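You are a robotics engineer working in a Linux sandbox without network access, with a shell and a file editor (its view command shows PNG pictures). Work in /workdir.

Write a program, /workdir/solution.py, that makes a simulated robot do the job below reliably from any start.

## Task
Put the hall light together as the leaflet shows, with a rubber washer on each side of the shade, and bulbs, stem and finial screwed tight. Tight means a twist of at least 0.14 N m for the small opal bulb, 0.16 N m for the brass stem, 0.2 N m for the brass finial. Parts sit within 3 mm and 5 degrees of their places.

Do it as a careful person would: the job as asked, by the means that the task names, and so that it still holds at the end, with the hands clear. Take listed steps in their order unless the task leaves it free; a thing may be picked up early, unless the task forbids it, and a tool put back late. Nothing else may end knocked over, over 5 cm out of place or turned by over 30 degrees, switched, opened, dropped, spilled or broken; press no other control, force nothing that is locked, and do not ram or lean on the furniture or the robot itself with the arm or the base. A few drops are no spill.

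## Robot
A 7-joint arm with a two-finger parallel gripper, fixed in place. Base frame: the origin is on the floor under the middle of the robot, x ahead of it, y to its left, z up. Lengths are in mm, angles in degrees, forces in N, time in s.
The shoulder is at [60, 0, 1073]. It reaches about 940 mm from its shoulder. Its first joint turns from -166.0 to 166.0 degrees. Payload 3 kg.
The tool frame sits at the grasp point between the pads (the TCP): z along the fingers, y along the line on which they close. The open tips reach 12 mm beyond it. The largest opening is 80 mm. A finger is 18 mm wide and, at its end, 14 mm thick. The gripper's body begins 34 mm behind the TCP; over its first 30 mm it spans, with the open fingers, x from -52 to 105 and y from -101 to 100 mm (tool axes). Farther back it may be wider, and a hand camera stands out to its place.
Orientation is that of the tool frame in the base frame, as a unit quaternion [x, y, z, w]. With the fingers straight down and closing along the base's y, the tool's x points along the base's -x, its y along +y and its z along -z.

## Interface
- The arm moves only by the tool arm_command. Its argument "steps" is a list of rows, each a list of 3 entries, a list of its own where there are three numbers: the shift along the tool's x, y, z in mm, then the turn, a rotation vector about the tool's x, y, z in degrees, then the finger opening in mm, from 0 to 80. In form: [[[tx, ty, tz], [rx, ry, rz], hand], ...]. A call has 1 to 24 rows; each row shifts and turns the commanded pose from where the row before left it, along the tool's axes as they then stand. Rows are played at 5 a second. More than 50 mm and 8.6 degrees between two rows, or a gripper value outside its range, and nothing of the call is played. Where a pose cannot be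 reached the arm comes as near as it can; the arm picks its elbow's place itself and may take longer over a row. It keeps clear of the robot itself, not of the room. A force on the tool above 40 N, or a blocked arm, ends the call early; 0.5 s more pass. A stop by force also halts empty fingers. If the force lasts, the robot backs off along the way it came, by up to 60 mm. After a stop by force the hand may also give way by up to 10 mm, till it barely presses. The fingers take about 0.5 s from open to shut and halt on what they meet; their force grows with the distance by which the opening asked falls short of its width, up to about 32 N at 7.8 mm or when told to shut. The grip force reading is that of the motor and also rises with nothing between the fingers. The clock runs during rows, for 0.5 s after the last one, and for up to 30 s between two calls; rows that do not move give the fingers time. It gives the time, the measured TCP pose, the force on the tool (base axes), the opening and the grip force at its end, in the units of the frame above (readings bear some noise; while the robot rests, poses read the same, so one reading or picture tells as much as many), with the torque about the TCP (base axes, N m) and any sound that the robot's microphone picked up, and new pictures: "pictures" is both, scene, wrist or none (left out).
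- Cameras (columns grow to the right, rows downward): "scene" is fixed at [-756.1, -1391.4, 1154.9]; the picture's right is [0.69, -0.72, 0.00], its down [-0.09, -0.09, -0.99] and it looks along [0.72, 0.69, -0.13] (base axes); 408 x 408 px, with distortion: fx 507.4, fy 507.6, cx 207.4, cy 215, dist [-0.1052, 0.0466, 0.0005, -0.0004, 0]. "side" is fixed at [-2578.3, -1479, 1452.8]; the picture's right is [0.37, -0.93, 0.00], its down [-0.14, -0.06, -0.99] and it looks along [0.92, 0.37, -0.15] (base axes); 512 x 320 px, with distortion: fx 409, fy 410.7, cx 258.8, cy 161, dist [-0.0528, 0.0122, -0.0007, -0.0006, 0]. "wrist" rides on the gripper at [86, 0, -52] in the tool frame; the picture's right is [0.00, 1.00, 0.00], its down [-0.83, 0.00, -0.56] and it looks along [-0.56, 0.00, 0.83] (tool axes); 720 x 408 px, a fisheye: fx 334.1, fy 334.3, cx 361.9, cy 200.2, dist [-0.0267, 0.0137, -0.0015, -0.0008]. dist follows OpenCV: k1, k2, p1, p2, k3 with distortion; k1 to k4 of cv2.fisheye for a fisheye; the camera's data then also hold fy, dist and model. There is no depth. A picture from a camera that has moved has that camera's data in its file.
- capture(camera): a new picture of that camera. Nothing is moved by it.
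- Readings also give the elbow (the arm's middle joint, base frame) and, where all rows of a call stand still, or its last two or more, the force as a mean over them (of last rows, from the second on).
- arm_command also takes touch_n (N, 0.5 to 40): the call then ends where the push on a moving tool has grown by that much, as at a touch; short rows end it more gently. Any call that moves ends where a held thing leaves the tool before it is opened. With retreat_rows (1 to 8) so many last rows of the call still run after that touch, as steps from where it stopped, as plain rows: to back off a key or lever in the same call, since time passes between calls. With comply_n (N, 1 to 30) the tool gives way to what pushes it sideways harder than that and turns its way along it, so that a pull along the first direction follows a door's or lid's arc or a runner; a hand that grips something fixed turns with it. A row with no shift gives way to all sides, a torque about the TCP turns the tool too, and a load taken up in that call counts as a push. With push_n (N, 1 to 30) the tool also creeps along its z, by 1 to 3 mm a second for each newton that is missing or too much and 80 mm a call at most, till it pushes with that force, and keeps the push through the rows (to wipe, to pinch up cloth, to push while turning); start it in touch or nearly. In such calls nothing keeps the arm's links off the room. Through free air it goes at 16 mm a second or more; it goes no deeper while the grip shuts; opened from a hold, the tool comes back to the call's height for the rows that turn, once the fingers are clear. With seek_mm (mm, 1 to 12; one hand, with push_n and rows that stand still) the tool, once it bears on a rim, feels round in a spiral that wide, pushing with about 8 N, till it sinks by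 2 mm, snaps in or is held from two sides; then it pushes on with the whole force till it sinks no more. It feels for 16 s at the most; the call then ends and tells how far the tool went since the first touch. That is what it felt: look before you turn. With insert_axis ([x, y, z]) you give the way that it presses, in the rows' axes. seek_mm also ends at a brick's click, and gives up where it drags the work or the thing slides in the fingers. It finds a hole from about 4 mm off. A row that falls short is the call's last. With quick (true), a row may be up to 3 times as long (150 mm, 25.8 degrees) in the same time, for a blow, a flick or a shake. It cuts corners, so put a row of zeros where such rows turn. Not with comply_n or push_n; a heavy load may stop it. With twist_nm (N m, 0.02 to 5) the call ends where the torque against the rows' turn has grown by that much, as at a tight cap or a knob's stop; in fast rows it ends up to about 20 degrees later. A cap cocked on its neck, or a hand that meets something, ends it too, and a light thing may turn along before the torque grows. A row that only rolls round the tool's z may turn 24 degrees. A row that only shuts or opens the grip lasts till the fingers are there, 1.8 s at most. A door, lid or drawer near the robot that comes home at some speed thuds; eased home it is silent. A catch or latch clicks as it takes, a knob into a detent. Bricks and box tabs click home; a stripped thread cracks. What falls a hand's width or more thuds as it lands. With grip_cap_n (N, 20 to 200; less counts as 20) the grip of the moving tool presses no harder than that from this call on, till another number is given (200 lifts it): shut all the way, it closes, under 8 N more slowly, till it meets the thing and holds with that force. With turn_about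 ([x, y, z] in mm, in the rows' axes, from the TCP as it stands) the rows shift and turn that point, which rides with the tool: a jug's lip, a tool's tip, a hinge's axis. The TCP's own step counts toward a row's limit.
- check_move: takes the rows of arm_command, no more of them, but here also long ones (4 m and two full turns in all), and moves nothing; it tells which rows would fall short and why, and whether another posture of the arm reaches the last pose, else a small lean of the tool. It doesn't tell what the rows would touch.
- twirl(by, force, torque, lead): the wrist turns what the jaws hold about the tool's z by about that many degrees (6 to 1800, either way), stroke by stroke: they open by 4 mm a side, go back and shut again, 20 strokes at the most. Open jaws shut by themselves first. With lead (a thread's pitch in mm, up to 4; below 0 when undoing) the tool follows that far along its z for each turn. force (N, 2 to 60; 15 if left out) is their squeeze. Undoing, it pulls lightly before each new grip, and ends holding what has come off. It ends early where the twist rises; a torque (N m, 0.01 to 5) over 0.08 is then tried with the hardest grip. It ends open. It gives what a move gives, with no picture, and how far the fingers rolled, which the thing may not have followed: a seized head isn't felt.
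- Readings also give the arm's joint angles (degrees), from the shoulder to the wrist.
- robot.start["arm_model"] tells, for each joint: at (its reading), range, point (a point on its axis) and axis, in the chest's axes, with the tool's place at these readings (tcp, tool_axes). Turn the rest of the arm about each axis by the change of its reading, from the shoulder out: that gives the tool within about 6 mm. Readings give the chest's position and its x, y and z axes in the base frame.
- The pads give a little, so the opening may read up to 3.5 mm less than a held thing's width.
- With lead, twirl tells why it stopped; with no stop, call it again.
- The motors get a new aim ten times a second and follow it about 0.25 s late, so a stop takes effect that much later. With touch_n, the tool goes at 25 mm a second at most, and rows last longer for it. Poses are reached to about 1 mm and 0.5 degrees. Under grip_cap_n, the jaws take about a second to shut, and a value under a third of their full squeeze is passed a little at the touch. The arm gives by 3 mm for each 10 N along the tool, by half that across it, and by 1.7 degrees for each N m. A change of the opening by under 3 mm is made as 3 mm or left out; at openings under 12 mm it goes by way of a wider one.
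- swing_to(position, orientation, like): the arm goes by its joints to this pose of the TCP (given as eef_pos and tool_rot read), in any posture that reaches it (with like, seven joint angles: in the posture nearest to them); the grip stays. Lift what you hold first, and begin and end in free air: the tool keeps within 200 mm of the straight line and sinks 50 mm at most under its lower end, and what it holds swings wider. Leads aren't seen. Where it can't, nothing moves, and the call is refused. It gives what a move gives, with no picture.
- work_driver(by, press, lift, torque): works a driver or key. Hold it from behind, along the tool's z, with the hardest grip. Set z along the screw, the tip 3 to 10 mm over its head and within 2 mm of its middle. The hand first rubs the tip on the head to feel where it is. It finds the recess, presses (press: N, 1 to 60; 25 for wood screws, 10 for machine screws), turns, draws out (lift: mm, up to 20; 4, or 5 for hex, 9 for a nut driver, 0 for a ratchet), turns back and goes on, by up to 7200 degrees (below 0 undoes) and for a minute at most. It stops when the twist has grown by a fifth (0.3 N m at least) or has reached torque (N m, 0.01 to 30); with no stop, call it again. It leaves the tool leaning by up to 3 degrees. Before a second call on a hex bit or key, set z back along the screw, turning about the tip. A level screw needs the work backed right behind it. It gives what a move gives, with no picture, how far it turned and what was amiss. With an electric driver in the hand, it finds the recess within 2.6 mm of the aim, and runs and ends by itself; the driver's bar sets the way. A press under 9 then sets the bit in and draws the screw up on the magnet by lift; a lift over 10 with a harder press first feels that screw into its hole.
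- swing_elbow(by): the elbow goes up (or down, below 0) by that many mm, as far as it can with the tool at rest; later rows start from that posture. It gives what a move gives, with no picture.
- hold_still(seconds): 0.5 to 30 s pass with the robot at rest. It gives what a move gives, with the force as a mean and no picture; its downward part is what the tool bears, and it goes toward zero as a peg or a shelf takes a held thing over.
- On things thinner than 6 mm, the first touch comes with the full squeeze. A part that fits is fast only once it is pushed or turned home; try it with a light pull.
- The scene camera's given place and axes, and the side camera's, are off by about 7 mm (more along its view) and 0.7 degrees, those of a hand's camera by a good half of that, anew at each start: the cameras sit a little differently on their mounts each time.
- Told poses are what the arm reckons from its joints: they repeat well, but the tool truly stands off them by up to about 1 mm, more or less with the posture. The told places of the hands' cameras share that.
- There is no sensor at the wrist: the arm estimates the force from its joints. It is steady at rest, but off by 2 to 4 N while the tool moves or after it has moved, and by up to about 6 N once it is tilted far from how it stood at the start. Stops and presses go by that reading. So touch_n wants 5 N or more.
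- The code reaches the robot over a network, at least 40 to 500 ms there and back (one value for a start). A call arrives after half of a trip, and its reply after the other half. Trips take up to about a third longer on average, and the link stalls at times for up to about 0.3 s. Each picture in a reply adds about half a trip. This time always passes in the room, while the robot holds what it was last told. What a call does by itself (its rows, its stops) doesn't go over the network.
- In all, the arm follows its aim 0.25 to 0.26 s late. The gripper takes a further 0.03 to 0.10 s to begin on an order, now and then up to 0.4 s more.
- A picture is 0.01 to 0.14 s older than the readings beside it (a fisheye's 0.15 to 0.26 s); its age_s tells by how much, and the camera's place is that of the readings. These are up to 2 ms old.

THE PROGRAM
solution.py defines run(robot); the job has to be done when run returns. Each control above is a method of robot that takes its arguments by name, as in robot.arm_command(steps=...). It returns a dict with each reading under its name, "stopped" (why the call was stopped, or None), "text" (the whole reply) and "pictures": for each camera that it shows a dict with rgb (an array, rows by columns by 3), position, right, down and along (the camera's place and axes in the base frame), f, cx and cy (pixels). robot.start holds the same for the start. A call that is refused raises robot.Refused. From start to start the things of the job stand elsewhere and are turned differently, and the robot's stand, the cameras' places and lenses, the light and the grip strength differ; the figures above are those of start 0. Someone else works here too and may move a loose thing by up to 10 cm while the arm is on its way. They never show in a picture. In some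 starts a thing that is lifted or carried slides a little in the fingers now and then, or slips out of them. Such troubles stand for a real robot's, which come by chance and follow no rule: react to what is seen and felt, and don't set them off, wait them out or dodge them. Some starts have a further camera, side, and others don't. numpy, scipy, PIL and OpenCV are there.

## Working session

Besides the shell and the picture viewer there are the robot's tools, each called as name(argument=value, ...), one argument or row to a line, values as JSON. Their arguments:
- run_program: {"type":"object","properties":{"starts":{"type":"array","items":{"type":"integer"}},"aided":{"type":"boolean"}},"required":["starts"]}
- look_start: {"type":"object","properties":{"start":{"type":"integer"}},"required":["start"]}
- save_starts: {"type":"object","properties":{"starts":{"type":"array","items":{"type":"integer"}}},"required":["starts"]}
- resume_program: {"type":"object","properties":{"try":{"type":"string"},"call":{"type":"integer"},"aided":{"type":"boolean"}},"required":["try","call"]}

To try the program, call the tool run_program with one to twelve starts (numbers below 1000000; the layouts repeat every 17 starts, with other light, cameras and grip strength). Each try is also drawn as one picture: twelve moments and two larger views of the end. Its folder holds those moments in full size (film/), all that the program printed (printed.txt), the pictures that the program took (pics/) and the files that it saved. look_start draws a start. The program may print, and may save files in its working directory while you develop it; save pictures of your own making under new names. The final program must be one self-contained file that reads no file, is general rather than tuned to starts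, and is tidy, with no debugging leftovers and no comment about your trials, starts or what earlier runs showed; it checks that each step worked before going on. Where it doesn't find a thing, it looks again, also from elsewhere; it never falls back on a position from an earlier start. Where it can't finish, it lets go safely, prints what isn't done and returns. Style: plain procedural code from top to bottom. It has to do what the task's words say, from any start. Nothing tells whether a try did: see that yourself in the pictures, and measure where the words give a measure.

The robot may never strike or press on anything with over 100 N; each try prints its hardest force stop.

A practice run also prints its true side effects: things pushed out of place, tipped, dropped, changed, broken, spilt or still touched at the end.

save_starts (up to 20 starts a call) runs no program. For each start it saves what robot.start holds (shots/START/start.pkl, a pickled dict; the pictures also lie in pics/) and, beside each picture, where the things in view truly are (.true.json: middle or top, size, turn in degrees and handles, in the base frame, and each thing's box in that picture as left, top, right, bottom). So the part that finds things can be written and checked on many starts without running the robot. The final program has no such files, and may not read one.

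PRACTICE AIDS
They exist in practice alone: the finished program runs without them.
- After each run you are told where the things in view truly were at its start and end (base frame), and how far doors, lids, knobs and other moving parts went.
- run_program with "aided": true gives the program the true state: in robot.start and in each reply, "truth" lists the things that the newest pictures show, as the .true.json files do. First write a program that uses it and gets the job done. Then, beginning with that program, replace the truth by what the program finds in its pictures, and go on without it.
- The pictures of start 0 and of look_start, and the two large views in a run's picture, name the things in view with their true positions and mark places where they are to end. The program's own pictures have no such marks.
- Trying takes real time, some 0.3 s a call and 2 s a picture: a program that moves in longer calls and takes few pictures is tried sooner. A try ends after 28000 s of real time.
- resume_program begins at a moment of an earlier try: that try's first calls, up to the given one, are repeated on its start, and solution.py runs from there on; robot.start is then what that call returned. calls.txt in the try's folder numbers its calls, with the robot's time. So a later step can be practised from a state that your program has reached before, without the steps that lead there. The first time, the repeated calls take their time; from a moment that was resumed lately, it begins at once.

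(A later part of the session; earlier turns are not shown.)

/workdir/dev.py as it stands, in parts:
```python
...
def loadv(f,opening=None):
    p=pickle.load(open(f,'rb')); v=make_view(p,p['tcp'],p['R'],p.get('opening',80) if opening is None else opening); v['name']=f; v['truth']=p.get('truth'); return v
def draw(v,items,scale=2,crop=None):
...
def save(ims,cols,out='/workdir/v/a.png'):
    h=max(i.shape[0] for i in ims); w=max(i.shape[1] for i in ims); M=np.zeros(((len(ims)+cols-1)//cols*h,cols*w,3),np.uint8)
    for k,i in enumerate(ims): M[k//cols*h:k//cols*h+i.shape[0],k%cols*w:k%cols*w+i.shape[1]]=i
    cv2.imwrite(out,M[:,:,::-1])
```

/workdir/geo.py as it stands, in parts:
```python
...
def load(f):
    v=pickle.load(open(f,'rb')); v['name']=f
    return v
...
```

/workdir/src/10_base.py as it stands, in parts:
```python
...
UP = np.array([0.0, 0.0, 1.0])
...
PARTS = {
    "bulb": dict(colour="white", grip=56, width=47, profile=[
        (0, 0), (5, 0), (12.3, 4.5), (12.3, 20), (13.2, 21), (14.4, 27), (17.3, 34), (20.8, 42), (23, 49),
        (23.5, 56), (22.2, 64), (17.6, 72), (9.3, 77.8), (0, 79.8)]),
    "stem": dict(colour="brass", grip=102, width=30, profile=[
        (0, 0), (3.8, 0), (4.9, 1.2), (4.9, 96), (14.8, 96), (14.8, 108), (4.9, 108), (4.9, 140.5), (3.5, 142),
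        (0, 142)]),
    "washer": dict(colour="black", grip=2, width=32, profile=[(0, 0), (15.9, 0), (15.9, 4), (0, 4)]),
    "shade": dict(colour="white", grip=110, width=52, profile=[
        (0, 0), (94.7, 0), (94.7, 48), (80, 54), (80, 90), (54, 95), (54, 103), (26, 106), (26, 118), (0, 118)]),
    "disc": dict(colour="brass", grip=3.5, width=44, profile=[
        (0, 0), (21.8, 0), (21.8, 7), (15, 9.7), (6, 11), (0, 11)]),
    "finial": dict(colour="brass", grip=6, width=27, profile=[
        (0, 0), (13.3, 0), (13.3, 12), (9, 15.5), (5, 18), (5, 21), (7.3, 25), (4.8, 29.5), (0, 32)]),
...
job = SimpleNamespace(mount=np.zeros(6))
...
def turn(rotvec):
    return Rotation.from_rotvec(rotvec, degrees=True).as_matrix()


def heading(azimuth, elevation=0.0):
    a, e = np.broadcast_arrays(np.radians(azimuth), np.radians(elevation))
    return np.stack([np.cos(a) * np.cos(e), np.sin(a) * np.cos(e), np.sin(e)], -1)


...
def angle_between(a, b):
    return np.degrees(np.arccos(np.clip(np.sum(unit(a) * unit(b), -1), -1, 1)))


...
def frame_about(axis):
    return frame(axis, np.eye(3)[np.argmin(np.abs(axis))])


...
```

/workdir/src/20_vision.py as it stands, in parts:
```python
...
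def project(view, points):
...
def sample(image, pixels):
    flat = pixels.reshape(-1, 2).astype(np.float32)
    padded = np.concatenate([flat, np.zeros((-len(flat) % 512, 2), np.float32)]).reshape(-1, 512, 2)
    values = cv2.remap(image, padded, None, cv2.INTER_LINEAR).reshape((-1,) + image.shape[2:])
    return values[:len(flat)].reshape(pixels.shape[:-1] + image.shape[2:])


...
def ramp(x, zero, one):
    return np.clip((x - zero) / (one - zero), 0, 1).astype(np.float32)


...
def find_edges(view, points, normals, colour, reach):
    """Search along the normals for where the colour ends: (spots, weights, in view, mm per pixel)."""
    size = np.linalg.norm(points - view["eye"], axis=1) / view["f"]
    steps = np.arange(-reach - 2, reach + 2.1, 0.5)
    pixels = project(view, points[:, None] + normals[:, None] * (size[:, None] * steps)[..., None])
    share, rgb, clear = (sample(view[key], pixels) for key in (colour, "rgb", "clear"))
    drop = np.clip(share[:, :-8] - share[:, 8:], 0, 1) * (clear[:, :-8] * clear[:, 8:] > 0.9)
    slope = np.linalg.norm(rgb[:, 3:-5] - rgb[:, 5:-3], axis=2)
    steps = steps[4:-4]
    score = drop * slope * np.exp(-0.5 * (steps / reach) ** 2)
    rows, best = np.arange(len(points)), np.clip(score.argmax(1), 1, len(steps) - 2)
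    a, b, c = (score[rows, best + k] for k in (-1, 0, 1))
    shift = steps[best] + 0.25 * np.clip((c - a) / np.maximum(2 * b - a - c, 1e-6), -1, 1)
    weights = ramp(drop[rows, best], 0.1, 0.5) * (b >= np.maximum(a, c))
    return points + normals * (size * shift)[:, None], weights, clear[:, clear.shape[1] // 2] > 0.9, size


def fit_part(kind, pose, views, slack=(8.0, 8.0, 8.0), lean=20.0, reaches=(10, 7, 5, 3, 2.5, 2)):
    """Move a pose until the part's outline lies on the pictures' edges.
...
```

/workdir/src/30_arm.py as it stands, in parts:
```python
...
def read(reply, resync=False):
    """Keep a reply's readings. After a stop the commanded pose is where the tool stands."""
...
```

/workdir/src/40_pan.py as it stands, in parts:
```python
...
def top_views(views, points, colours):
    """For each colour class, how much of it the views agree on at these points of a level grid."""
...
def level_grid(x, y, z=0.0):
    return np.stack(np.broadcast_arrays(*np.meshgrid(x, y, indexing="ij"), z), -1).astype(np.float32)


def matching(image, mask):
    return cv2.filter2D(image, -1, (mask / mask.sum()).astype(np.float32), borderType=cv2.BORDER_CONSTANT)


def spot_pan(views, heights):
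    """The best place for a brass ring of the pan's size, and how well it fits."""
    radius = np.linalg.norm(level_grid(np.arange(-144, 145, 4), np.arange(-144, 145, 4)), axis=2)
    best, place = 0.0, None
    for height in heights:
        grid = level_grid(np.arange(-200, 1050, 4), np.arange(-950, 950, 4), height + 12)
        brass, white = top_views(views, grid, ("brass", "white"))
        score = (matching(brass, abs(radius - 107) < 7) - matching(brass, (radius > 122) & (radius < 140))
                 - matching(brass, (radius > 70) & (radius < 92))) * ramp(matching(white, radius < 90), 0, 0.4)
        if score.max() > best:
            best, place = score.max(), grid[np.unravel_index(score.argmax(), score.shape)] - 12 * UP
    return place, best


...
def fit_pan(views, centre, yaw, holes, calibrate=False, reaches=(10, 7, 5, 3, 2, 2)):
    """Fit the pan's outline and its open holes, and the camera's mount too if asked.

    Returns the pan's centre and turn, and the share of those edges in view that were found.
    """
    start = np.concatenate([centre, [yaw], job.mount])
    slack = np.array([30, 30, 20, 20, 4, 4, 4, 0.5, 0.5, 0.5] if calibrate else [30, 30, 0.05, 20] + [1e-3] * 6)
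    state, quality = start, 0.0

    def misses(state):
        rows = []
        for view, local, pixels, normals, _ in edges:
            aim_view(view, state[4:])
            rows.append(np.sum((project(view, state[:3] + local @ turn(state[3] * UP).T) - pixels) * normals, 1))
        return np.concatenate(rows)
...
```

run_program(
  starts=[9,10,11,12,13,14,15,16],
  aided=true,
)

```text
start 9: the program ran to its end; ended at 44 s after 28 calls; force stops 0; side effects: none; picture: runs/020_start9/film.png
truly, at the start (base frame, mm): rubber shade washer middle [610.0, 510.0, 762.0], turned -90.0 degrees; stepped glass shade middle [623.0, -35.0, 811.0], turned -78.0 degrees; rubber shade washer middle [610.0, 580.0, 762.0], turned -90.0 degrees; brass trim disc middle [710.0, 595.0, 765.0], turned -90.0 degrees; small opal bulb middle [469.0, 423.0, 772.0], turned -24.0 degrees; small opal bulb middle [474.0, 671.0, 772.0], turned 140.0 degrees; brass stem middle [555.0, 515.0, 764.0], turned -179.0 degrees; brass finial middle [549.0, 589.0, 768.0], turned -151.0 degrees; hall light board middle [610.0, 320.0, 763.0], turned -90.0 degrees; hall light pan middle [640.0, 320.0, 769.0], turned -90.0 degrees
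truly, at the end (base frame, mm): rubber shade washer middle [610.0, 510.0, 762.0], turned -90.0 degrees; stepped glass shade middle [623.0, -35.0, 811.0], turned -78.0 degrees; rubber shade washer middle [610.0, 580.0, 762.0], turned -90.0 degrees; brass trim disc middle [710.0, 595.0, 765.0], turned -90.0 degrees; small opal bulb middle [469.0, 423.0, 772.0], turned -24.0 degrees; small opal bulb middle [474.0, 671.0, 772.0], turned 140.0 degrees; brass stem middle [555.0, 515.0, 764.0], turned -179.0 degrees; brass finial middle [549.0, 589.0, 768.0], turned -151.0 degrees; hall light pan middle [640.0, 320.0, 769.0], turned -90.0 degrees; hall light board middle [610.0, 320.0, 763.0], turned -90.0 degrees; hall light leaflet middle [947.0, 330.0, 873.0], turned -96.0 degrees
PAN [640.24 319.61 751.62] 0.17840442155707864 [ 0.54  0.91  1.9  -0.09  0.19  0.09]

start 10: the program ran to its end; ended at 51 s after 28 calls; force stops 0; side effects: none; picture: runs/020_start10/film.png
truly, at the start (base frame, mm): rubber shade washer middle [510.0, 510.0, 762.0], turned -90.0 degrees; stepped glass shade middle [570.0, 40.0, 811.0], turned -109.0 degrees; rubber shade washer middle [510.0, 580.0, 762.0], turned -90.0 degrees; brass trim disc middle [610.0, 595.0, 765.0], turned -90.0 degrees; small opal bulb middle [383.0, 457.0, 773.0], turned 50.0 degrees; small opal bulb middle [413.0, 646.0, 772.0], turned -89.0 degrees; brass stem middle [371.0, 355.0, 763.0], turned -166.0 degrees; brass finial middle [593.0, 651.0, 768.0], turned -151.0 degrees
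truly, at the end (base frame, mm): rubber shade washer middle [510.0, 510.0, 762.0], turned -90.0 degrees; stepped glass shade middle [570.0, 40.0, 811.0], turned -109.0 degrees; rubber shade washer middle [510.0, 580.0, 762.0], turned -90.0 degrees; brass trim disc middle [610.0, 595.0, 765.0], turned -90.0 degrees; small opal bulb middle [383.0, 457.0, 773.0], turned 50.0 degrees; small opal bulb middle [413.0, 646.0, 772.0], turned -89.0 degrees; brass stem middle [371.0, 355.0, 763.0], turned -166.0 degrees; brass finial middle [593.0, 651.0, 768.0], turned -151.0 degrees; hall light pan middle [540.0, 320.0, 769.0], turned -90.0 degrees; hall light board middle [510.0, 320.0, 763.0], turned -90.0 degrees; hall light leaflet middle [844.0, 358.0, 873.0], turned -97.0 degrees
PAN [540.23 318.96 751.41] 360.245604775255 [-3.9  -1.67 -0.12 -0.16  0.23 -0.09]

start 11: the program ran to its end; ended at 44 s after 28 calls; force stops 0; side effects: none; picture: runs/020_start11/film.png
truly, at the start (base frame, mm): rubber shade washer middle [610.0, 510.0, 762.0], turned -90.0 degrees; stepped glass shade middle [676.0, 54.0, 811.0], turned -172.0 degrees; rubber shade washer middle [610.0, 580.0, 762.0], turned -90.0 degrees; brass trim disc middle [710.0, 595.0, 765.0], turned -90.0 degrees; small opal bulb middle [459.0, 465.0, 773.0], turned -98.0 degrees; small opal bulb middle [510.0, 595.0, 792.0], turned -90.0 degrees; brass stem middle [694.0, 478.0, 764.0], turned -66.0 degrees; brass finial middle [515.0, 664.0, 768.0], turned 124.0 degrees
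truly, at the end (base frame, mm): rubber shade washer middle [610.0, 510.0, 762.0], turned -90.0 degrees; stepped glass shade middle [676.0, 54.0, 811.0], turned -172.0 degrees; rubber shade washer middle [610.0, 580.0, 762.0], turned -90.0 degrees; brass trim disc middle [710.0, 595.0, 765.0], turned -90.0 degrees; small opal bulb middle [459.0, 465.0, 773.0], turned -98.0 degrees; small opal bulb middle [510.0, 595.0, 792.0], turned -90.0 degrees; brass stem middle [694.0, 478.0, 764.0], turned -66.0 degrees; brass finial middle [515.0, 664.0, 768.0], turned 124.0 degrees; hall light pan middle [640.0, 320.0, 769.0], turned -90.0 degrees; hall light board middle [610.0, 320.0, 763.0], turned -90.0 degrees; hall light leaflet middle [915.0, 285.0, 873.0], turned -89.0 degrees
PAN [641.16 320.96 751.51] 359.95585306767975 [-0.01  1.42  2.79  0.31 -0.03 -0.05]

start 12: the program ran to its end; ended at 49 s after 26 calls; force stops 0; side effects: none; picture: runs/020_start12/film.png
truly, at the start (base frame, mm): rubber shade washer middle [510.0, 410.0, 762.0], turned -90.0 degrees; stepped glass shade middle [552.0, -93.0, 811.0], turned -29.0 degrees; rubber shade washer middle [510.0, 480.0, 762.0], turned -90.0 degrees; brass trim disc middle [610.0, 495.0, 765.0], turned -90.0 degrees; small opal bulb middle [376.0, 204.0, 772.0], turned 80.0 degrees; small opal bulb middle [567.0, 682.0, 760.0], turned 59.0 degrees; brass stem middle [357.0, 317.0, 761.0], turned 143.0 degrees; brass finial middle [406.0, 563.0, 768.0], turned -46.0 degrees; hall light board middle [510.0, 220.0, 763.0], turned -90.0 degrees; hall light pan middle [540.0, 220.0, 769.0], turned -90.0 degrees
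truly, at the end (base frame, mm): rubber shade washer middle [510.0, 410.0, 762.0], turned -90.0 degrees; stepped glass shade middle [552.0, -93.0, 811.0], turned -29.0 degrees; rubber shade washer middle [510.0, 480.0, 762.0], turned -90.0 degrees; brass trim disc middle [610.0, 495.0, 765.0], turned -90.0 degrees; small opal bulb middle [376.0, 204.0, 772.0], turned 80.0 degrees; small opal bulb middle [567.0, 682.0, 760.0], turned 59.0 degrees; brass stem middle [357.0, 317.0, 761.0], turned 143.0 degrees; brass finial middle [406.0, 563.0, 768.0], turned -46.0 degrees; hall light pan middle [540.0, 220.0, 769.0], turned -90.0 degrees; hall light board middle [510.0, 220.0, 763.0], turned -90.0 degrees; hall light leaflet middle [841.0, 189.0, 873.0], turned -100.0 degrees
PAN [541.66 220.03 751.86] 360.0307851888982 [ 0.75  2.9  -3.87  0.19 -0.39 -0.05]

start 13: the program ran to its end; ended at 43 s after 26 calls; force stops 0; side effects: none; picture: runs/020_start13/film.png
truly, at the start (base frame, mm): rubber shade washer middle [610.0, 460.0, 762.0], turned -90.0 degrees; stepped glass shade middle [661.0, -76.0, 811.0], turned 29.0 degrees; rubber shade washer middle [610.0, 530.0, 762.0], turned -90.0 degrees; brass trim disc middle [710.0, 545.0, 765.0], turned -90.0 degrees; small opal bulb middle [446.0, 381.0, 770.0], turned -163.0 degrees; small opal bulb middle [533.0, 603.0, 772.0], turned 153.0 degrees; brass stem middle [688.0, 477.0, 764.0], turned -81.0 degrees; brass finial middle [499.0, 514.0, 768.0], turned -128.0 degrees; hall light pan middle [640.0, 270.0, 769.0], turned -90.0 degrees; hall light board middle [610.0, 270.0, 763.0], turned -90.0 degrees
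truly, at the end (base frame, mm): rubber shade washer middle [610.0, 460.0, 762.0], turned -90.0 degrees; stepped glass shade middle [661.0, -76.0, 811.0], turned 29.0 degrees; rubber shade washer middle [610.0, 530.0, 762.0], turned -90.0 degrees; brass trim disc middle [710.0, 545.0, 765.0], turned -90.0 degrees; small opal bulb middle [446.0, 381.0, 770.0], turned -163.0 degrees; small opal bulb middle [533.0, 603.0, 772.0], turned 153.0 degrees; brass stem middle [688.0, 477.0, 764.0], turned -81.0 degrees; brass finial middle [499.0, 514.0, 768.0], turned -128.0 degrees; hall light pan middle [640.0, 270.0, 769.0], turned -90.0 degrees; hall light board middle [610.0, 270.0, 763.0], turned -90.0 degrees; hall light leaflet middle [928.0, 354.0, 873.0], turned -86.0 degrees
PAN [639.08 269.98 750.74] 360.00665815065736 [-0.92  0.31  0.19 -0.3   0.   -0.14]

start 14: the program ran to its end; ended at 49 s after 26 calls; force stops 0; side effects: none; picture: runs/020_start14/film.png
truly, at the start (base frame, mm): rubber shade washer middle [651.0, -71.0, 762.0], turned -135.0 degrees; stepped glass shade middle [301.0, -450.0, 811.0], turned 81.0 degrees; rubber shade washer middle [700.0, -21.0, 762.0], turned -135.0 degrees; brass trim disc middle [781.0, -81.0, 765.0], turned -135.0 degrees; small opal bulb middle [500.0, -4.0, 772.0], turned -31.0 degrees; small opal bulb middle [640.0, 60.0, 792.0], turned -135.0 degrees; brass stem middle [459.0, -36.0, 758.0], turned 67.0 degrees; brass finial middle [819.0, 81.0, 768.0], turned -38.0 degrees; hall light pan middle [537.0, -226.0, 769.0], turned -135.0 degrees; hall light board middle [516.0, -205.0, 763.0], turned -135.0 degrees
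truly, at the end (base frame, mm): rubber shade washer middle [651.0, -71.0, 762.0], turned -135.0 degrees; stepped glass shade middle [301.0, -450.0, 811.0], turned 81.0 degrees; rubber shade washer middle [700.0, -21.0, 762.0], turned -135.0 degrees; brass trim disc middle [781.0, -81.0, 765.0], turned -135.0 degrees; small opal bulb middle [500.0, -4.0, 772.0], turned -31.0 degrees; small opal bulb middle [640.0, 60.0, 792.0], turned -135.0 degrees; brass stem middle [459.0, -36.0, 758.0], turned 67.0 degrees; brass finial middle [819.0, 81.0, 768.0], turned -38.0 degrees; hall light pan middle [537.0, -226.0, 769.0], turned -135.0 degrees; hall light board middle [516.0, -205.0, 763.0], turned -135.0 degrees; hall light leaflet middle [777.0, -415.0, 873.0], turned -130.0 degrees
PAN [ 537.4  -226.86  751.6 ] 314.7196370100913 [ -1.38   1.64 -10.86  -0.03   0.03   0.25]

start 15: the program ran to its end; ended at 42 s after 26 calls; force stops 0; side effects: none; picture: runs/020_start15/film.png
truly, at the start (base frame, mm): rubber shade washer middle [510.0, 510.0, 762.0], turned -90.0 degrees; stepped glass shade middle [517.0, -21.0, 811.0], turned -21.0 degrees; rubber shade washer middle [510.0, 580.0, 762.0], turned -90.0 degrees; brass trim disc middle [610.0, 595.0, 765.0], turned -90.0 degrees; small opal bulb middle [379.0, 384.0, 772.0], turned -51.0 degrees; small opal bulb middle [489.0, 749.0, 768.0], turned 126.0 degrees; brass stem middle [336.0, 504.0, 756.0], turned -143.0 degrees; brass finial middle [420.0, 708.0, 768.0], turned 33.0 degrees; hall light board middle [510.0, 320.0, 763.0], turned -90.0 degrees; hall light pan middle [540.0, 320.0, 769.0], turned -90.0 degrees
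truly, at the end (base frame, mm): rubber shade washer middle [510.0, 510.0, 762.0], turned -90.0 degrees; stepped glass shade middle [517.0, -21.0, 811.0], turned -21.0 degrees; rubber shade washer middle [510.0, 580.0, 762.0], turned -90.0 degrees; brass trim disc middle [610.0, 595.0, 765.0], turned -90.0 degrees; small opal bulb middle [379.0, 384.0, 772.0], turned -51.0 degrees; small opal bulb middle [489.0, 749.0, 768.0], turned 126.0 degrees; brass stem middle [336.0, 504.0, 756.0], turned -143.0 degrees; brass finial middle [420.0, 708.0, 768.0], turned 33.0 degrees; hall light pan middle [540.0, 320.0, 769.0], turned -90.0 degrees; hall light board middle [510.0, 320.0, 763.0], turned -90.0 degrees; hall light leaflet middle [820.0, 295.0, 873.0], turned -91.0 degrees
PAN [540.72 320.13 751.39] -0.078721019079353 [ 1.22  0.8  -2.6   0.17  0.42  0.06]

start 16: the program ran to its end; ended at 48 s after 28 calls; force stops 0; side effects: none; picture: runs/020_start16/film.png
truly, at the start (base frame, mm): rubber shade washer middle [510.0, 460.0, 762.0], turned -90.0 degrees; stepped glass shade middle [572.0, -40.0, 811.0], turned 85.0 degrees; rubber shade washer middle [510.0, 530.0, 762.0], turned -90.0 degrees; brass trim disc middle [610.0, 545.0, 765.0], turned -90.0 degrees; small opal bulb middle [363.0, 379.0, 772.0], turned -66.0 degrees; small opal bulb middle [404.0, 635.0, 772.0], turned 178.0 degrees; brass stem middle [439.0, 452.0, 764.0], turned -55.0 degrees; brass finial middle [506.0, 714.0, 756.0], turned -23.0 degrees
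truly, at the end (base frame, mm): rubber shade washer middle [510.0, 460.0, 762.0], turned -90.0 degrees; stepped glass shade middle [572.0, -40.0, 811.0], turned 85.0 degrees; rubber shade washer middle [510.0, 530.0, 762.0], turned -90.0 degrees; brass trim disc middle [610.0, 545.0, 765.0], turned -90.0 degrees; small opal bulb middle [363.0, 379.0, 772.0], turned -66.0 degrees; small opal bulb middle [404.0, 635.0, 772.0], turned 178.0 degrees; brass stem middle [439.0, 452.0, 764.0], turned -55.0 degrees; brass finial middle [506.0, 714.0, 756.0], turned -23.0 degrees; hall light pan middle [540.0, 270.0, 769.0], turned -90.0 degrees; hall light board middle [510.0, 270.0, 763.0], turned -90.0 degrees; hall light leaflet middle [820.0, 277.0, 873.0], turned -86.0 degrees
PAN [539.15 270.7  751.52] 0.14855088021562762 [-0.94 -1.17 -3.5  -0.16 -0.06 -0.38]
```

```bash
cd /workdir && sed -i 's/\[30, 30, 20, 20, 4, 4, 4, 0.5, 0.5, 0.5\]/[30, 30, 20, 20, 4, 4, 8, 0.5, 0.5, 0.5]/' src/40_pan.py && cat >> dev.py <<'EOF'
from types import SimpleNamespace as NS
def layout(s,n=5):
    d=glob.glob('/workdir/runs/0[12][90]_start%d'%s)[-1]; d=[x for x in glob.glob('/workdir/runs/*_start%d'%s) if x.split('/')[-1][:3] in('019','020')][0]
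    c=pickle.load(open(d+'/cal.pkl','rb')); job.mount=c['mount']; job.pan=job.board=c['pan']; job.pan_yaw=c['yaw']; job.board_axes=turn(c['yaw']*UP)
    job.robot=NS(start=pickle.load(open('/workdir/shots/%d/start.pkl'%s,'rb')))
    return [loadv(f) for f in sorted(glob.glob(d+'/p*.pkl'))[-n:]]
EOF
cat > t6.py <<'EOF'
from dev import *
names={}
for s in range(17):
    vs=layout(s)
    for v in vs:
        for t in v['truth']:
            if not any(k in t['name'] for k in ('washer','shade','disc','bulb','stem','finial','pan','board')):
                names.setdefault(t['name'],{})[s]=((np.array(t['centre'])-job.board)@job.board_axes).round().tolist(),t.get('size'),t.get('tilt')
for n in names: print(n,list(names[n].values())[:17:2])
vs=layout(9); save([v['rgb'].astype(np.uint8) for v in vs]+[layout(15)[2]['rgb'].astype(np.uint8)],2)
EOF
python3 t6.py
```

```text
hall light leaflet [([274.0, 24.0, 121.0], [420.0, 193.0, 265.0], 0), ([309.0, -5.0, 121.0], [420.0, 193.0, 265.0], 0), ([288.0, -15.0, 121.0], [420.0, 193.0, 265.0], 0), ([259.0, -67.0, 121.0], [420.0, 193.0, 265.0], 0), ([284.0, 32.0, 122.0], [420.0, 193.0, 265.0], 0), ([304.0, 38.0, 122.0], [420.0, 193.0, 265.0], 0), ([299.0, -31.0, 121.0], [420.0, 193.0, 265.0], 0), ([302.0, 38.0, 121.0], [420.0, 193.0, 265.0], 0), ([281.0, 6.0, 121.0], [420.0, 193.0, 265.0], 0)]
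```

View /workdir/v/a.png

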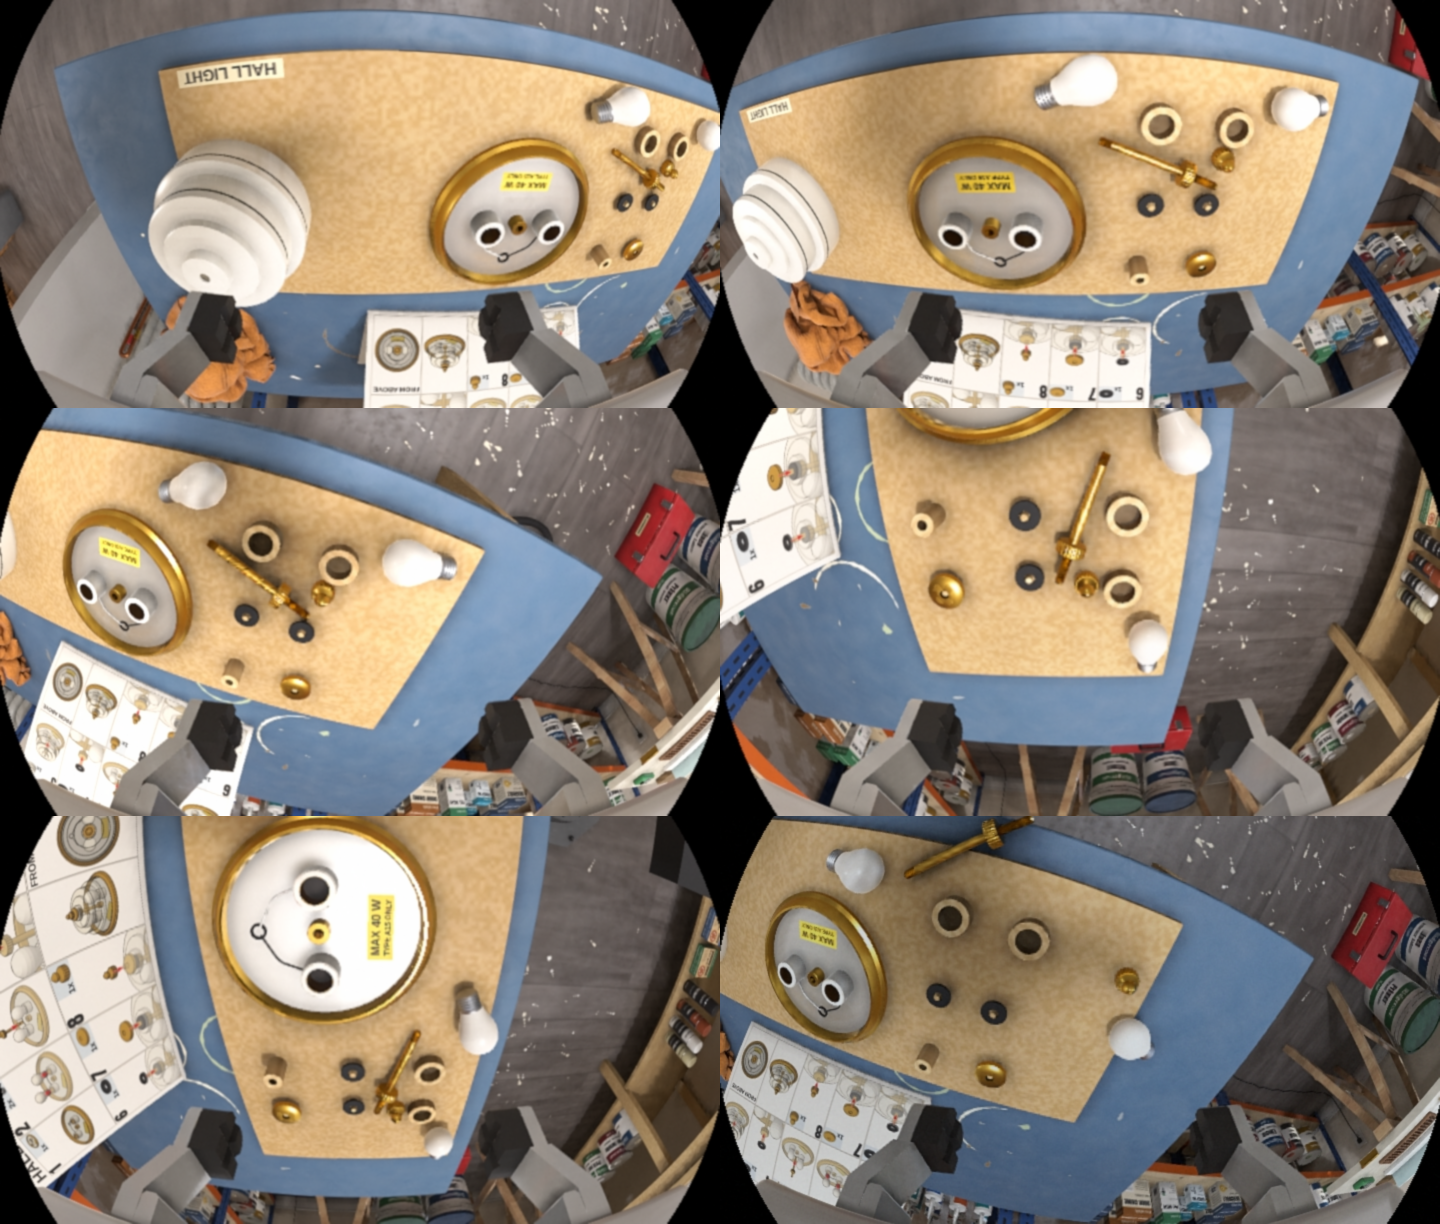

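```bash
cd /workdir && python3 - <<'EOF'
s=open('src/10_base.py').read()
s=s.replace('colour="white", grip=56, width=47,','colour="white", grip=56, width=47, rests=(13, 90),')
s=s.replace('colour="brass", grip=102, width=30,','colour="brass", grip=102, width=30, rests=(6, 90),')
s=s.replace('colour="black", grip=2, width=32, profile=[','colour="black", grip=2, width=32, rests=(90,), profile=[\n        ')
s=s.replace('grip=110, width=52,','grip=112, width=52, rests=(90,),')
s=s.replace('grip=3.5, width=44,','grip=3.5, width=44, rests=(90,),')
s=s.replace('grip=6, width=27,','grip=6, width=27, rests=(90, -21),')
s+='''

def surface(kind, pose, step):
    """Points on a part, ring by ring, at most about one step apart."""
    foot, axis = pose
    profile = np.array(PARTS[kind]["profile"], float)
    rings = np.vstack([np.linspace(a, b, int(np.linalg.norm(b - a) / step) + 1, endpoint=False)
                       for a, b in zip(profile, profile[1:])] + [profile[-1]])
    count = max(16, int(2 * np.pi * profile[:, 0].max() / step))
    circle = heading(np.arange(count) * 360 / count) @ frame_about(axis).T
    return foot + rings[:, 1, None, None] * axis + rings[:, 0, None, None] * circle


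def grip_point(kind, pose):
    return pose[0] + PARTS[kind]["grip"] * pose[1]


def resting(kind, floor, axis):
    """The pose with this axis that touches a level floor and has its grip point over the given spot."""
    foot = floor - PARTS[kind]["grip"] * axis * [1, 1, 0]
    r, h = np.array(PARTS[kind]["profile"], float).T
    return foot - UP * np.min(h * axis[2] - r * np.hypot(*axis[:2])), axis
'''
open('src/10_base.py','w').write(s)
s=open('src/20_vision.py').read()
s=s.replace('''    share, rgb, clear = (sample(view[key], pixels) for key in (colour, "rgb", "clear"))''','''    share, rgb, clear = (sample(view[key], pixels) for key in (colour, "rgb", "clear"))''')
open('src/20_vision.py','w').write(s)
EOF
cat > src/50_parts.py <<'EOF'


# ---------------------------------------------------------------- finding the loose parts

def silhouette(view, kind, pose):
    mask = np.zeros(view["clear"].shape, np.uint8)
    rings = np.round(project(view, surface(kind, pose, 12)) * 4).astype(np.int32)
    for one, two in zip(rings, rings[1:]):
        cv2.fillConvexPoly(mask, cv2.convexHull(np.vstack([one, two])), 1, shift=2)
    return mask


def explain(views, kind, pose):
    """Take a known part's pixels out of the search for others."""
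    for view in views:
        view["free"] = view["free"] * (1 - cv2.dilate(silhouette(view, kind, pose), np.ones((5, 5))))


def evidence(kind, pose, views):
    """How much more of the part's colour there is inside its silhouettes than just around them."""
    sums = np.zeros((2, 3))
    for view in views:
        mask = silhouette(view, kind, pose)
        inside = cv2.erode(mask, np.ones((3, 3))) > 0
        around = cv2.dilate(mask, np.ones((11, 11))) > cv2.dilate(mask, np.ones((3, 3)))
        for row, region in zip(sums, (inside, around)):
            free = view["free"][region]
            row += [np.sum(free * view[PARTS[kind]["colour"]][region]), free.sum(), view["clear"][region].sum()]
    inside, around = sums[:, 0] / (sums[:, 1] + 20)
    return (inside - 0.6 * around) * ramp(sums[0, 1] / (sums[0, 2] + 1), 0.15, 0.5)


def seeds(kind, views, count, step=2.5):
    """Rough poses at which the views show something of this part's colour and shape."""
    grid = job.board + level_grid(np.arange(-330, 260, step), np.arange(-560, 600, step)) @ job.board_axes.T
    found, maps = [], {}
    for elevation in PARTS[kind]["rests"]:
        best = np.zeros(grid.shape[:2] + (3,), np.float32)
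        for azimuth in (0,) if elevation == 90 else range(0, 360, 8 if kind == "stem" else 24):
            points = surface(kind, resting(kind, np.zeros(3), heading(azimuth, elevation)), 2).reshape(-1, 3)
            radius = np.hypot(*points[:, :2].T)
            middle = points[:, 2].max() / 2 if elevation < 90 else np.median(points[radius > radius.max() - 1, 2])
            half = int(radius.max() / step) + 7
            mask = np.zeros((2 * half + 1, 2 * half + 1), np.uint8)
            mask[tuple(np.round(points[:, :2] / step + half).astype(int).T)] = 1
            band = cv2.dilate(mask, np.ones((9, 9))) - cv2.dilate(mask, np.ones((3, 3)))
            for floor in (-12, -2, 8):
                height = round((floor + middle) / 2) * 2
                if height not in maps:
                    maps[height] = top_views(views, grid + height * UP, (PARTS[kind]["colour"],))[0]
                score = matching(maps[height], mask / mask.sum() - band / band.sum())
                best[score > best[..., 0], 1:] = azimuth, floor
                best[..., 0] = np.maximum(best[..., 0], score)
        peaks = (best[..., 0] >= cv2.dilate(best[..., 0], np.ones((15, 15)))) & (best[..., 0] > 0.15)
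        for spot, (score, azimuth, floor) in zip(grid[peaks], best[peaks]):
            found.append((score, resting(kind, spot + floor * UP, job.board_axes @ heading(azimuth, elevation))))
    return [pose for _, pose in sorted(found, key=lambda item: -item[0])[:count]]


def find_parts(kind, views, wanted):
    """Up to so many loose parts of one kind, the surest first."""
    lean = 25 if len(PARTS[kind]["rests"]) > 1 else 4
    fits = [fit_part(kind, seed, views, lean=lean, reaches=(8, 6, 4, 2.5, 2)) for seed in seeds(kind, views, 2 * wanted + 3)]
    found = []
    for _ in range(wanted):
        scores = [quality * evidence(kind, pose, views) for pose, quality in fits]
        DBG(kind,np.array(scores),np.array([f[1] for f in fits]))
        if max(scores, default=0) > 0.2:
            found.append(fits.pop(np.argmax(scores))[0])
            explain(views, kind, found[-1])
    return found
EOF
python3 - <<'EOF'
s=open('/workdir/src/40_pan.py').read()
s=s.replace('''def matching(image, mask):
    return cv2.filter2D(image, -1, (mask / mask.sum()).astype(np.float32), borderType=cv2.BORDER_CONSTANT)
''','''def matching(image, pattern):
    return cv2.filter2D(image, -1, pattern.astype(np.float32), borderType=cv2.BORDER_CONSTANT)
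''')
s=s.replace('''    best, place = 0.0, None
''','''    ring, outside, inside, plate = (mask / mask.sum() for mask in (
        abs(radius - 107) < 7, abs(radius - 131) < 9, abs(radius - 81) < 11, radius < 90))
    best, place = 0.0, None
''')
a=s.index('        score = (matching(brass'); b=s.index('        if score.max() > best')
s=s[:a]+'        score = matching(brass, ring - outside - inside) * ramp(matching(white, plate), 0, 0.4)\n'+s[b:]
open('/workdir/src/40_pan.py','w').write(s)
EOF
cat > t7.py <<'EOF'
from dev import *
import dev
log=[]
dev.DBG=lambda *a: log.append(a)
def centre(kind,pose): return pose[0]+pose[1]*PARTS[kind]['profile'][-1][1]/2
res={}
for s in map(int,sys.argv[1:] or range(17)):
    vs=layout(s); t0=time.time(); log.clear()
    tr={(t['name'],tuple(t['centre'])):t for v in vs for t in v['truth']}.values()
    explain(vs,'pan',(job.pan,UP)); out=[]; res[s]={}
    for kind,n in (('shade',1),('bulb',2),('stem',1),('disc',1),('finial',1),('washer',2)):
        f=find_parts(kind,vs,n); res[s][kind]=f
        for p in f:
            t=min((t for t in tr if t['name'].endswith(kind)),key=lambda t:np.linalg.norm(t['centre']-centre(kind,p)))
            out.append('%s %.0f/%.0f'%(kind[:2],np.linalg.norm(t['centre']-centre(kind,p)),angle_between(p[1],UP)-t['tilt']))
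        if len(f)<n: out.append('MISS '+kind)
    print(s,'%.0fs'%(time.time()-t0),' '.join(out),'|',' '.join('%.2f/%.2f'%tuple(np.sort(np.append(l[1],[0,0]))[::-1][:2]) for l in log),flush=True)
if not sys.argv[1:]: pickle.dump(res,open('found.pkl','wb'))
EOF
python3 t7.py
```

```text
0 4s sh 1/1 bu 2/1 bu 2/-2 st 1/-1 di 1/2 fi 1/1 wa 1/3 wa 1/3 | 0.80/0.04 0.81/0.72 0.72/0.20 0.80/0.15 0.78/0.27 0.65/0.53 0.72/0.69 0.69/0.33
1 4s sh 1/1 bu 1/0 bu 7/19 st 3/1 di 2/2 fi 15/116 wa 1/2 wa 1/2 | 0.96/0.08 0.87/0.72 0.72/0.43 0.65/0.35 0.80/0.29 0.72/0.71 0.71/0.70 0.70/0.23
2 4s sh 2/0 bu 1/0 bu 3/-2 st 1/-0 di 2/1 fi 2/4 wa 1/2 wa 2/2 | 0.84/0.09 0.79/0.69 0.69/0.43 0.75/0.08 0.79/0.35 0.82/0.68 0.73/0.70 0.70/0.32
3 4s sh 1/0 bu 2/2 MISS bulb st 0/-0 di 1/2 fi 13/-74 wa 1/3 wa 1/2 | 0.89/0.06 0.80/0.40 0.14/0.10 0.95/0.40 0.76/0.25 0.51/0.38 0.74/0.71 0.71/0.18
4 4s sh 2/1 bu 1/1 bu 1/1 st 1/0 di 1/2 fi 1/3 wa 1/2 wa 1/2 | 0.96/0.08 0.91/0.86 0.86/0.23 0.79/0.17 0.81/0.30 0.82/0.74 0.76/0.73 0.73/0.37
5 4s sh 1/0 bu 2/-3 bu 0/0 st 2/-0 di 2/1 fi 2/3 wa 1/2 wa 1/2 | 0.89/0.06 0.81/0.81 0.81/0.25 0.78/0.19 0.76/0.16 0.89/0.78 0.75/0.72 0.72/0.19
6 4s sh 1/0 bu 1/0 bu 6/18 st 1/0 di 1/1 fi 1/2 wa 1/2 wa 1/2 | 0.90/0.06 0.92/0.72 0.72/0.22 0.76/0.35 0.77/0.27 0.85/0.68 0.75/0.74 0.74/0.40
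7 4s sh 1/0 bu 1/1 bu 1/2 st 2/0 di 1/1 fi 1/1 wa 1/2 wa 0/-16 | 0.80/0.09 0.87/0.78 0.78/0.21 0.87/0.39 0.78/0.29 0.86/0.76 0.71/0.49 0.49/0.23
8 4s sh 2/1 bu 4/8 bu 1/1 st 2/-0 di 1/2 fi 1/2 wa 1/3 wa 1/3 | 0.85/0.04 0.83/0.82 0.82/0.39 0.66/0.10 0.77/0.27 0.79/0.72 0.73/0.69 0.69/0.32
9 4s sh 1/0 bu 2/2 bu 1/1 st 1/0 di 1/2 fi 1/4 wa 1/3 wa 1/3 | 0.80/0.05 0.88/0.84 0.84/0.57 0.73/0.14 0.76/0.31 0.75/0.69 0.71/0.69 0.69/0.26
10 4s sh 1/0 bu 2/1 bu 1/-1 st 3/-1 di 1/2 fi 16/124 wa 1/2 wa 1/2 | 0.95/0.04 0.82/0.74 0.74/0.47 0.77/0.21 0.78/0.21 0.72/0.72 0.72/0.69 0.69/0.20
11 4s sh 3/1 bu 3/-0 bu 4/7 st 1/-0 di 1/2 fi 2/7 wa 2/3 wa 2/3 | 0.89/0.09 0.80/0.74 0.74/0.18 0.72/0.35 0.78/0.21 0.48/0.46 0.72/0.70 0.70/0.23
12 4s sh 2/1 bu 6/13 bu 1/1 MISS stem di 2/2 fi 2/3 wa 2/3 wa 2/4 | 0.82/0.05 0.81/0.80 0.80/0.33 0.17/0.07 0.75/0.22 0.85/0.75 0.68/0.64 0.64/0.23
13 4s sh 1/0 bu 2/2 bu 1/2 st 2/0 di 2/2 fi 1/5 wa 2/3 wa 2/3 | 0.79/0.05 0.88/0.84 0.84/0.20 0.80/0.38 0.76/0.24 0.76/0.65 0.72/0.68 0.68/0.26
14 4s sh 2/1 bu 3/5 bu 1/1 st 2/-0 di 1/1 fi 16/123 wa 1/2 wa 1/2 | 0.84/0.08 0.75/0.68 0.68/0.21 0.42/0.17 0.77/0.27 0.59/0.58 0.72/0.71 0.71/0.44
15 4s sh 1/0 bu 1/1 bu 2/1 st 1/0 di 1/2 fi 1/2 wa 1/2 wa 1/2 | 0.81/0.09 0.88/0.84 0.84/0.51 0.68/0.18 0.78/0.28 0.83/0.74 0.76/0.74 0.74/0.22
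16 4s sh 1/0 bu 2/0 bu 1/2 st 2/0 di 2/1 fi 4/26 wa 2/2 wa 2/2 | 0.87/0.08 0.90/0.84 0.84/0.25 0.73/0.26 0.76/0.24 0.40/0.36 0.72/0.69 0.69/0.21
```

```bash
cd /workdir && cat > t8.py <<'EOF'
from dev import *
res=pickle.load(open('found.pkl','rb')); ims=[]
def crop(v,P,items,scale=3,w=300):
    im=draw(v,items,scale=scale); c=(project(v,np.array(P,float))+.5)*scale; return cv2.getRectSubPix(im,(w,w),(float(c[0]),float(c[1])))
for s,P,sc in ((3,[383,406,769],2),(12,[357,317,761],1.6),(3,[536,675,751],6),(14,[819,81,768],6)):
    vs=layout(s); items=[(k,p) for k in res[s] for p in res[s][k]]
    ims+=[crop(v,P,items,sc) for v in vs]
save(ims,5)
EOF
python3 t8.py
```

```text
(no output)
```

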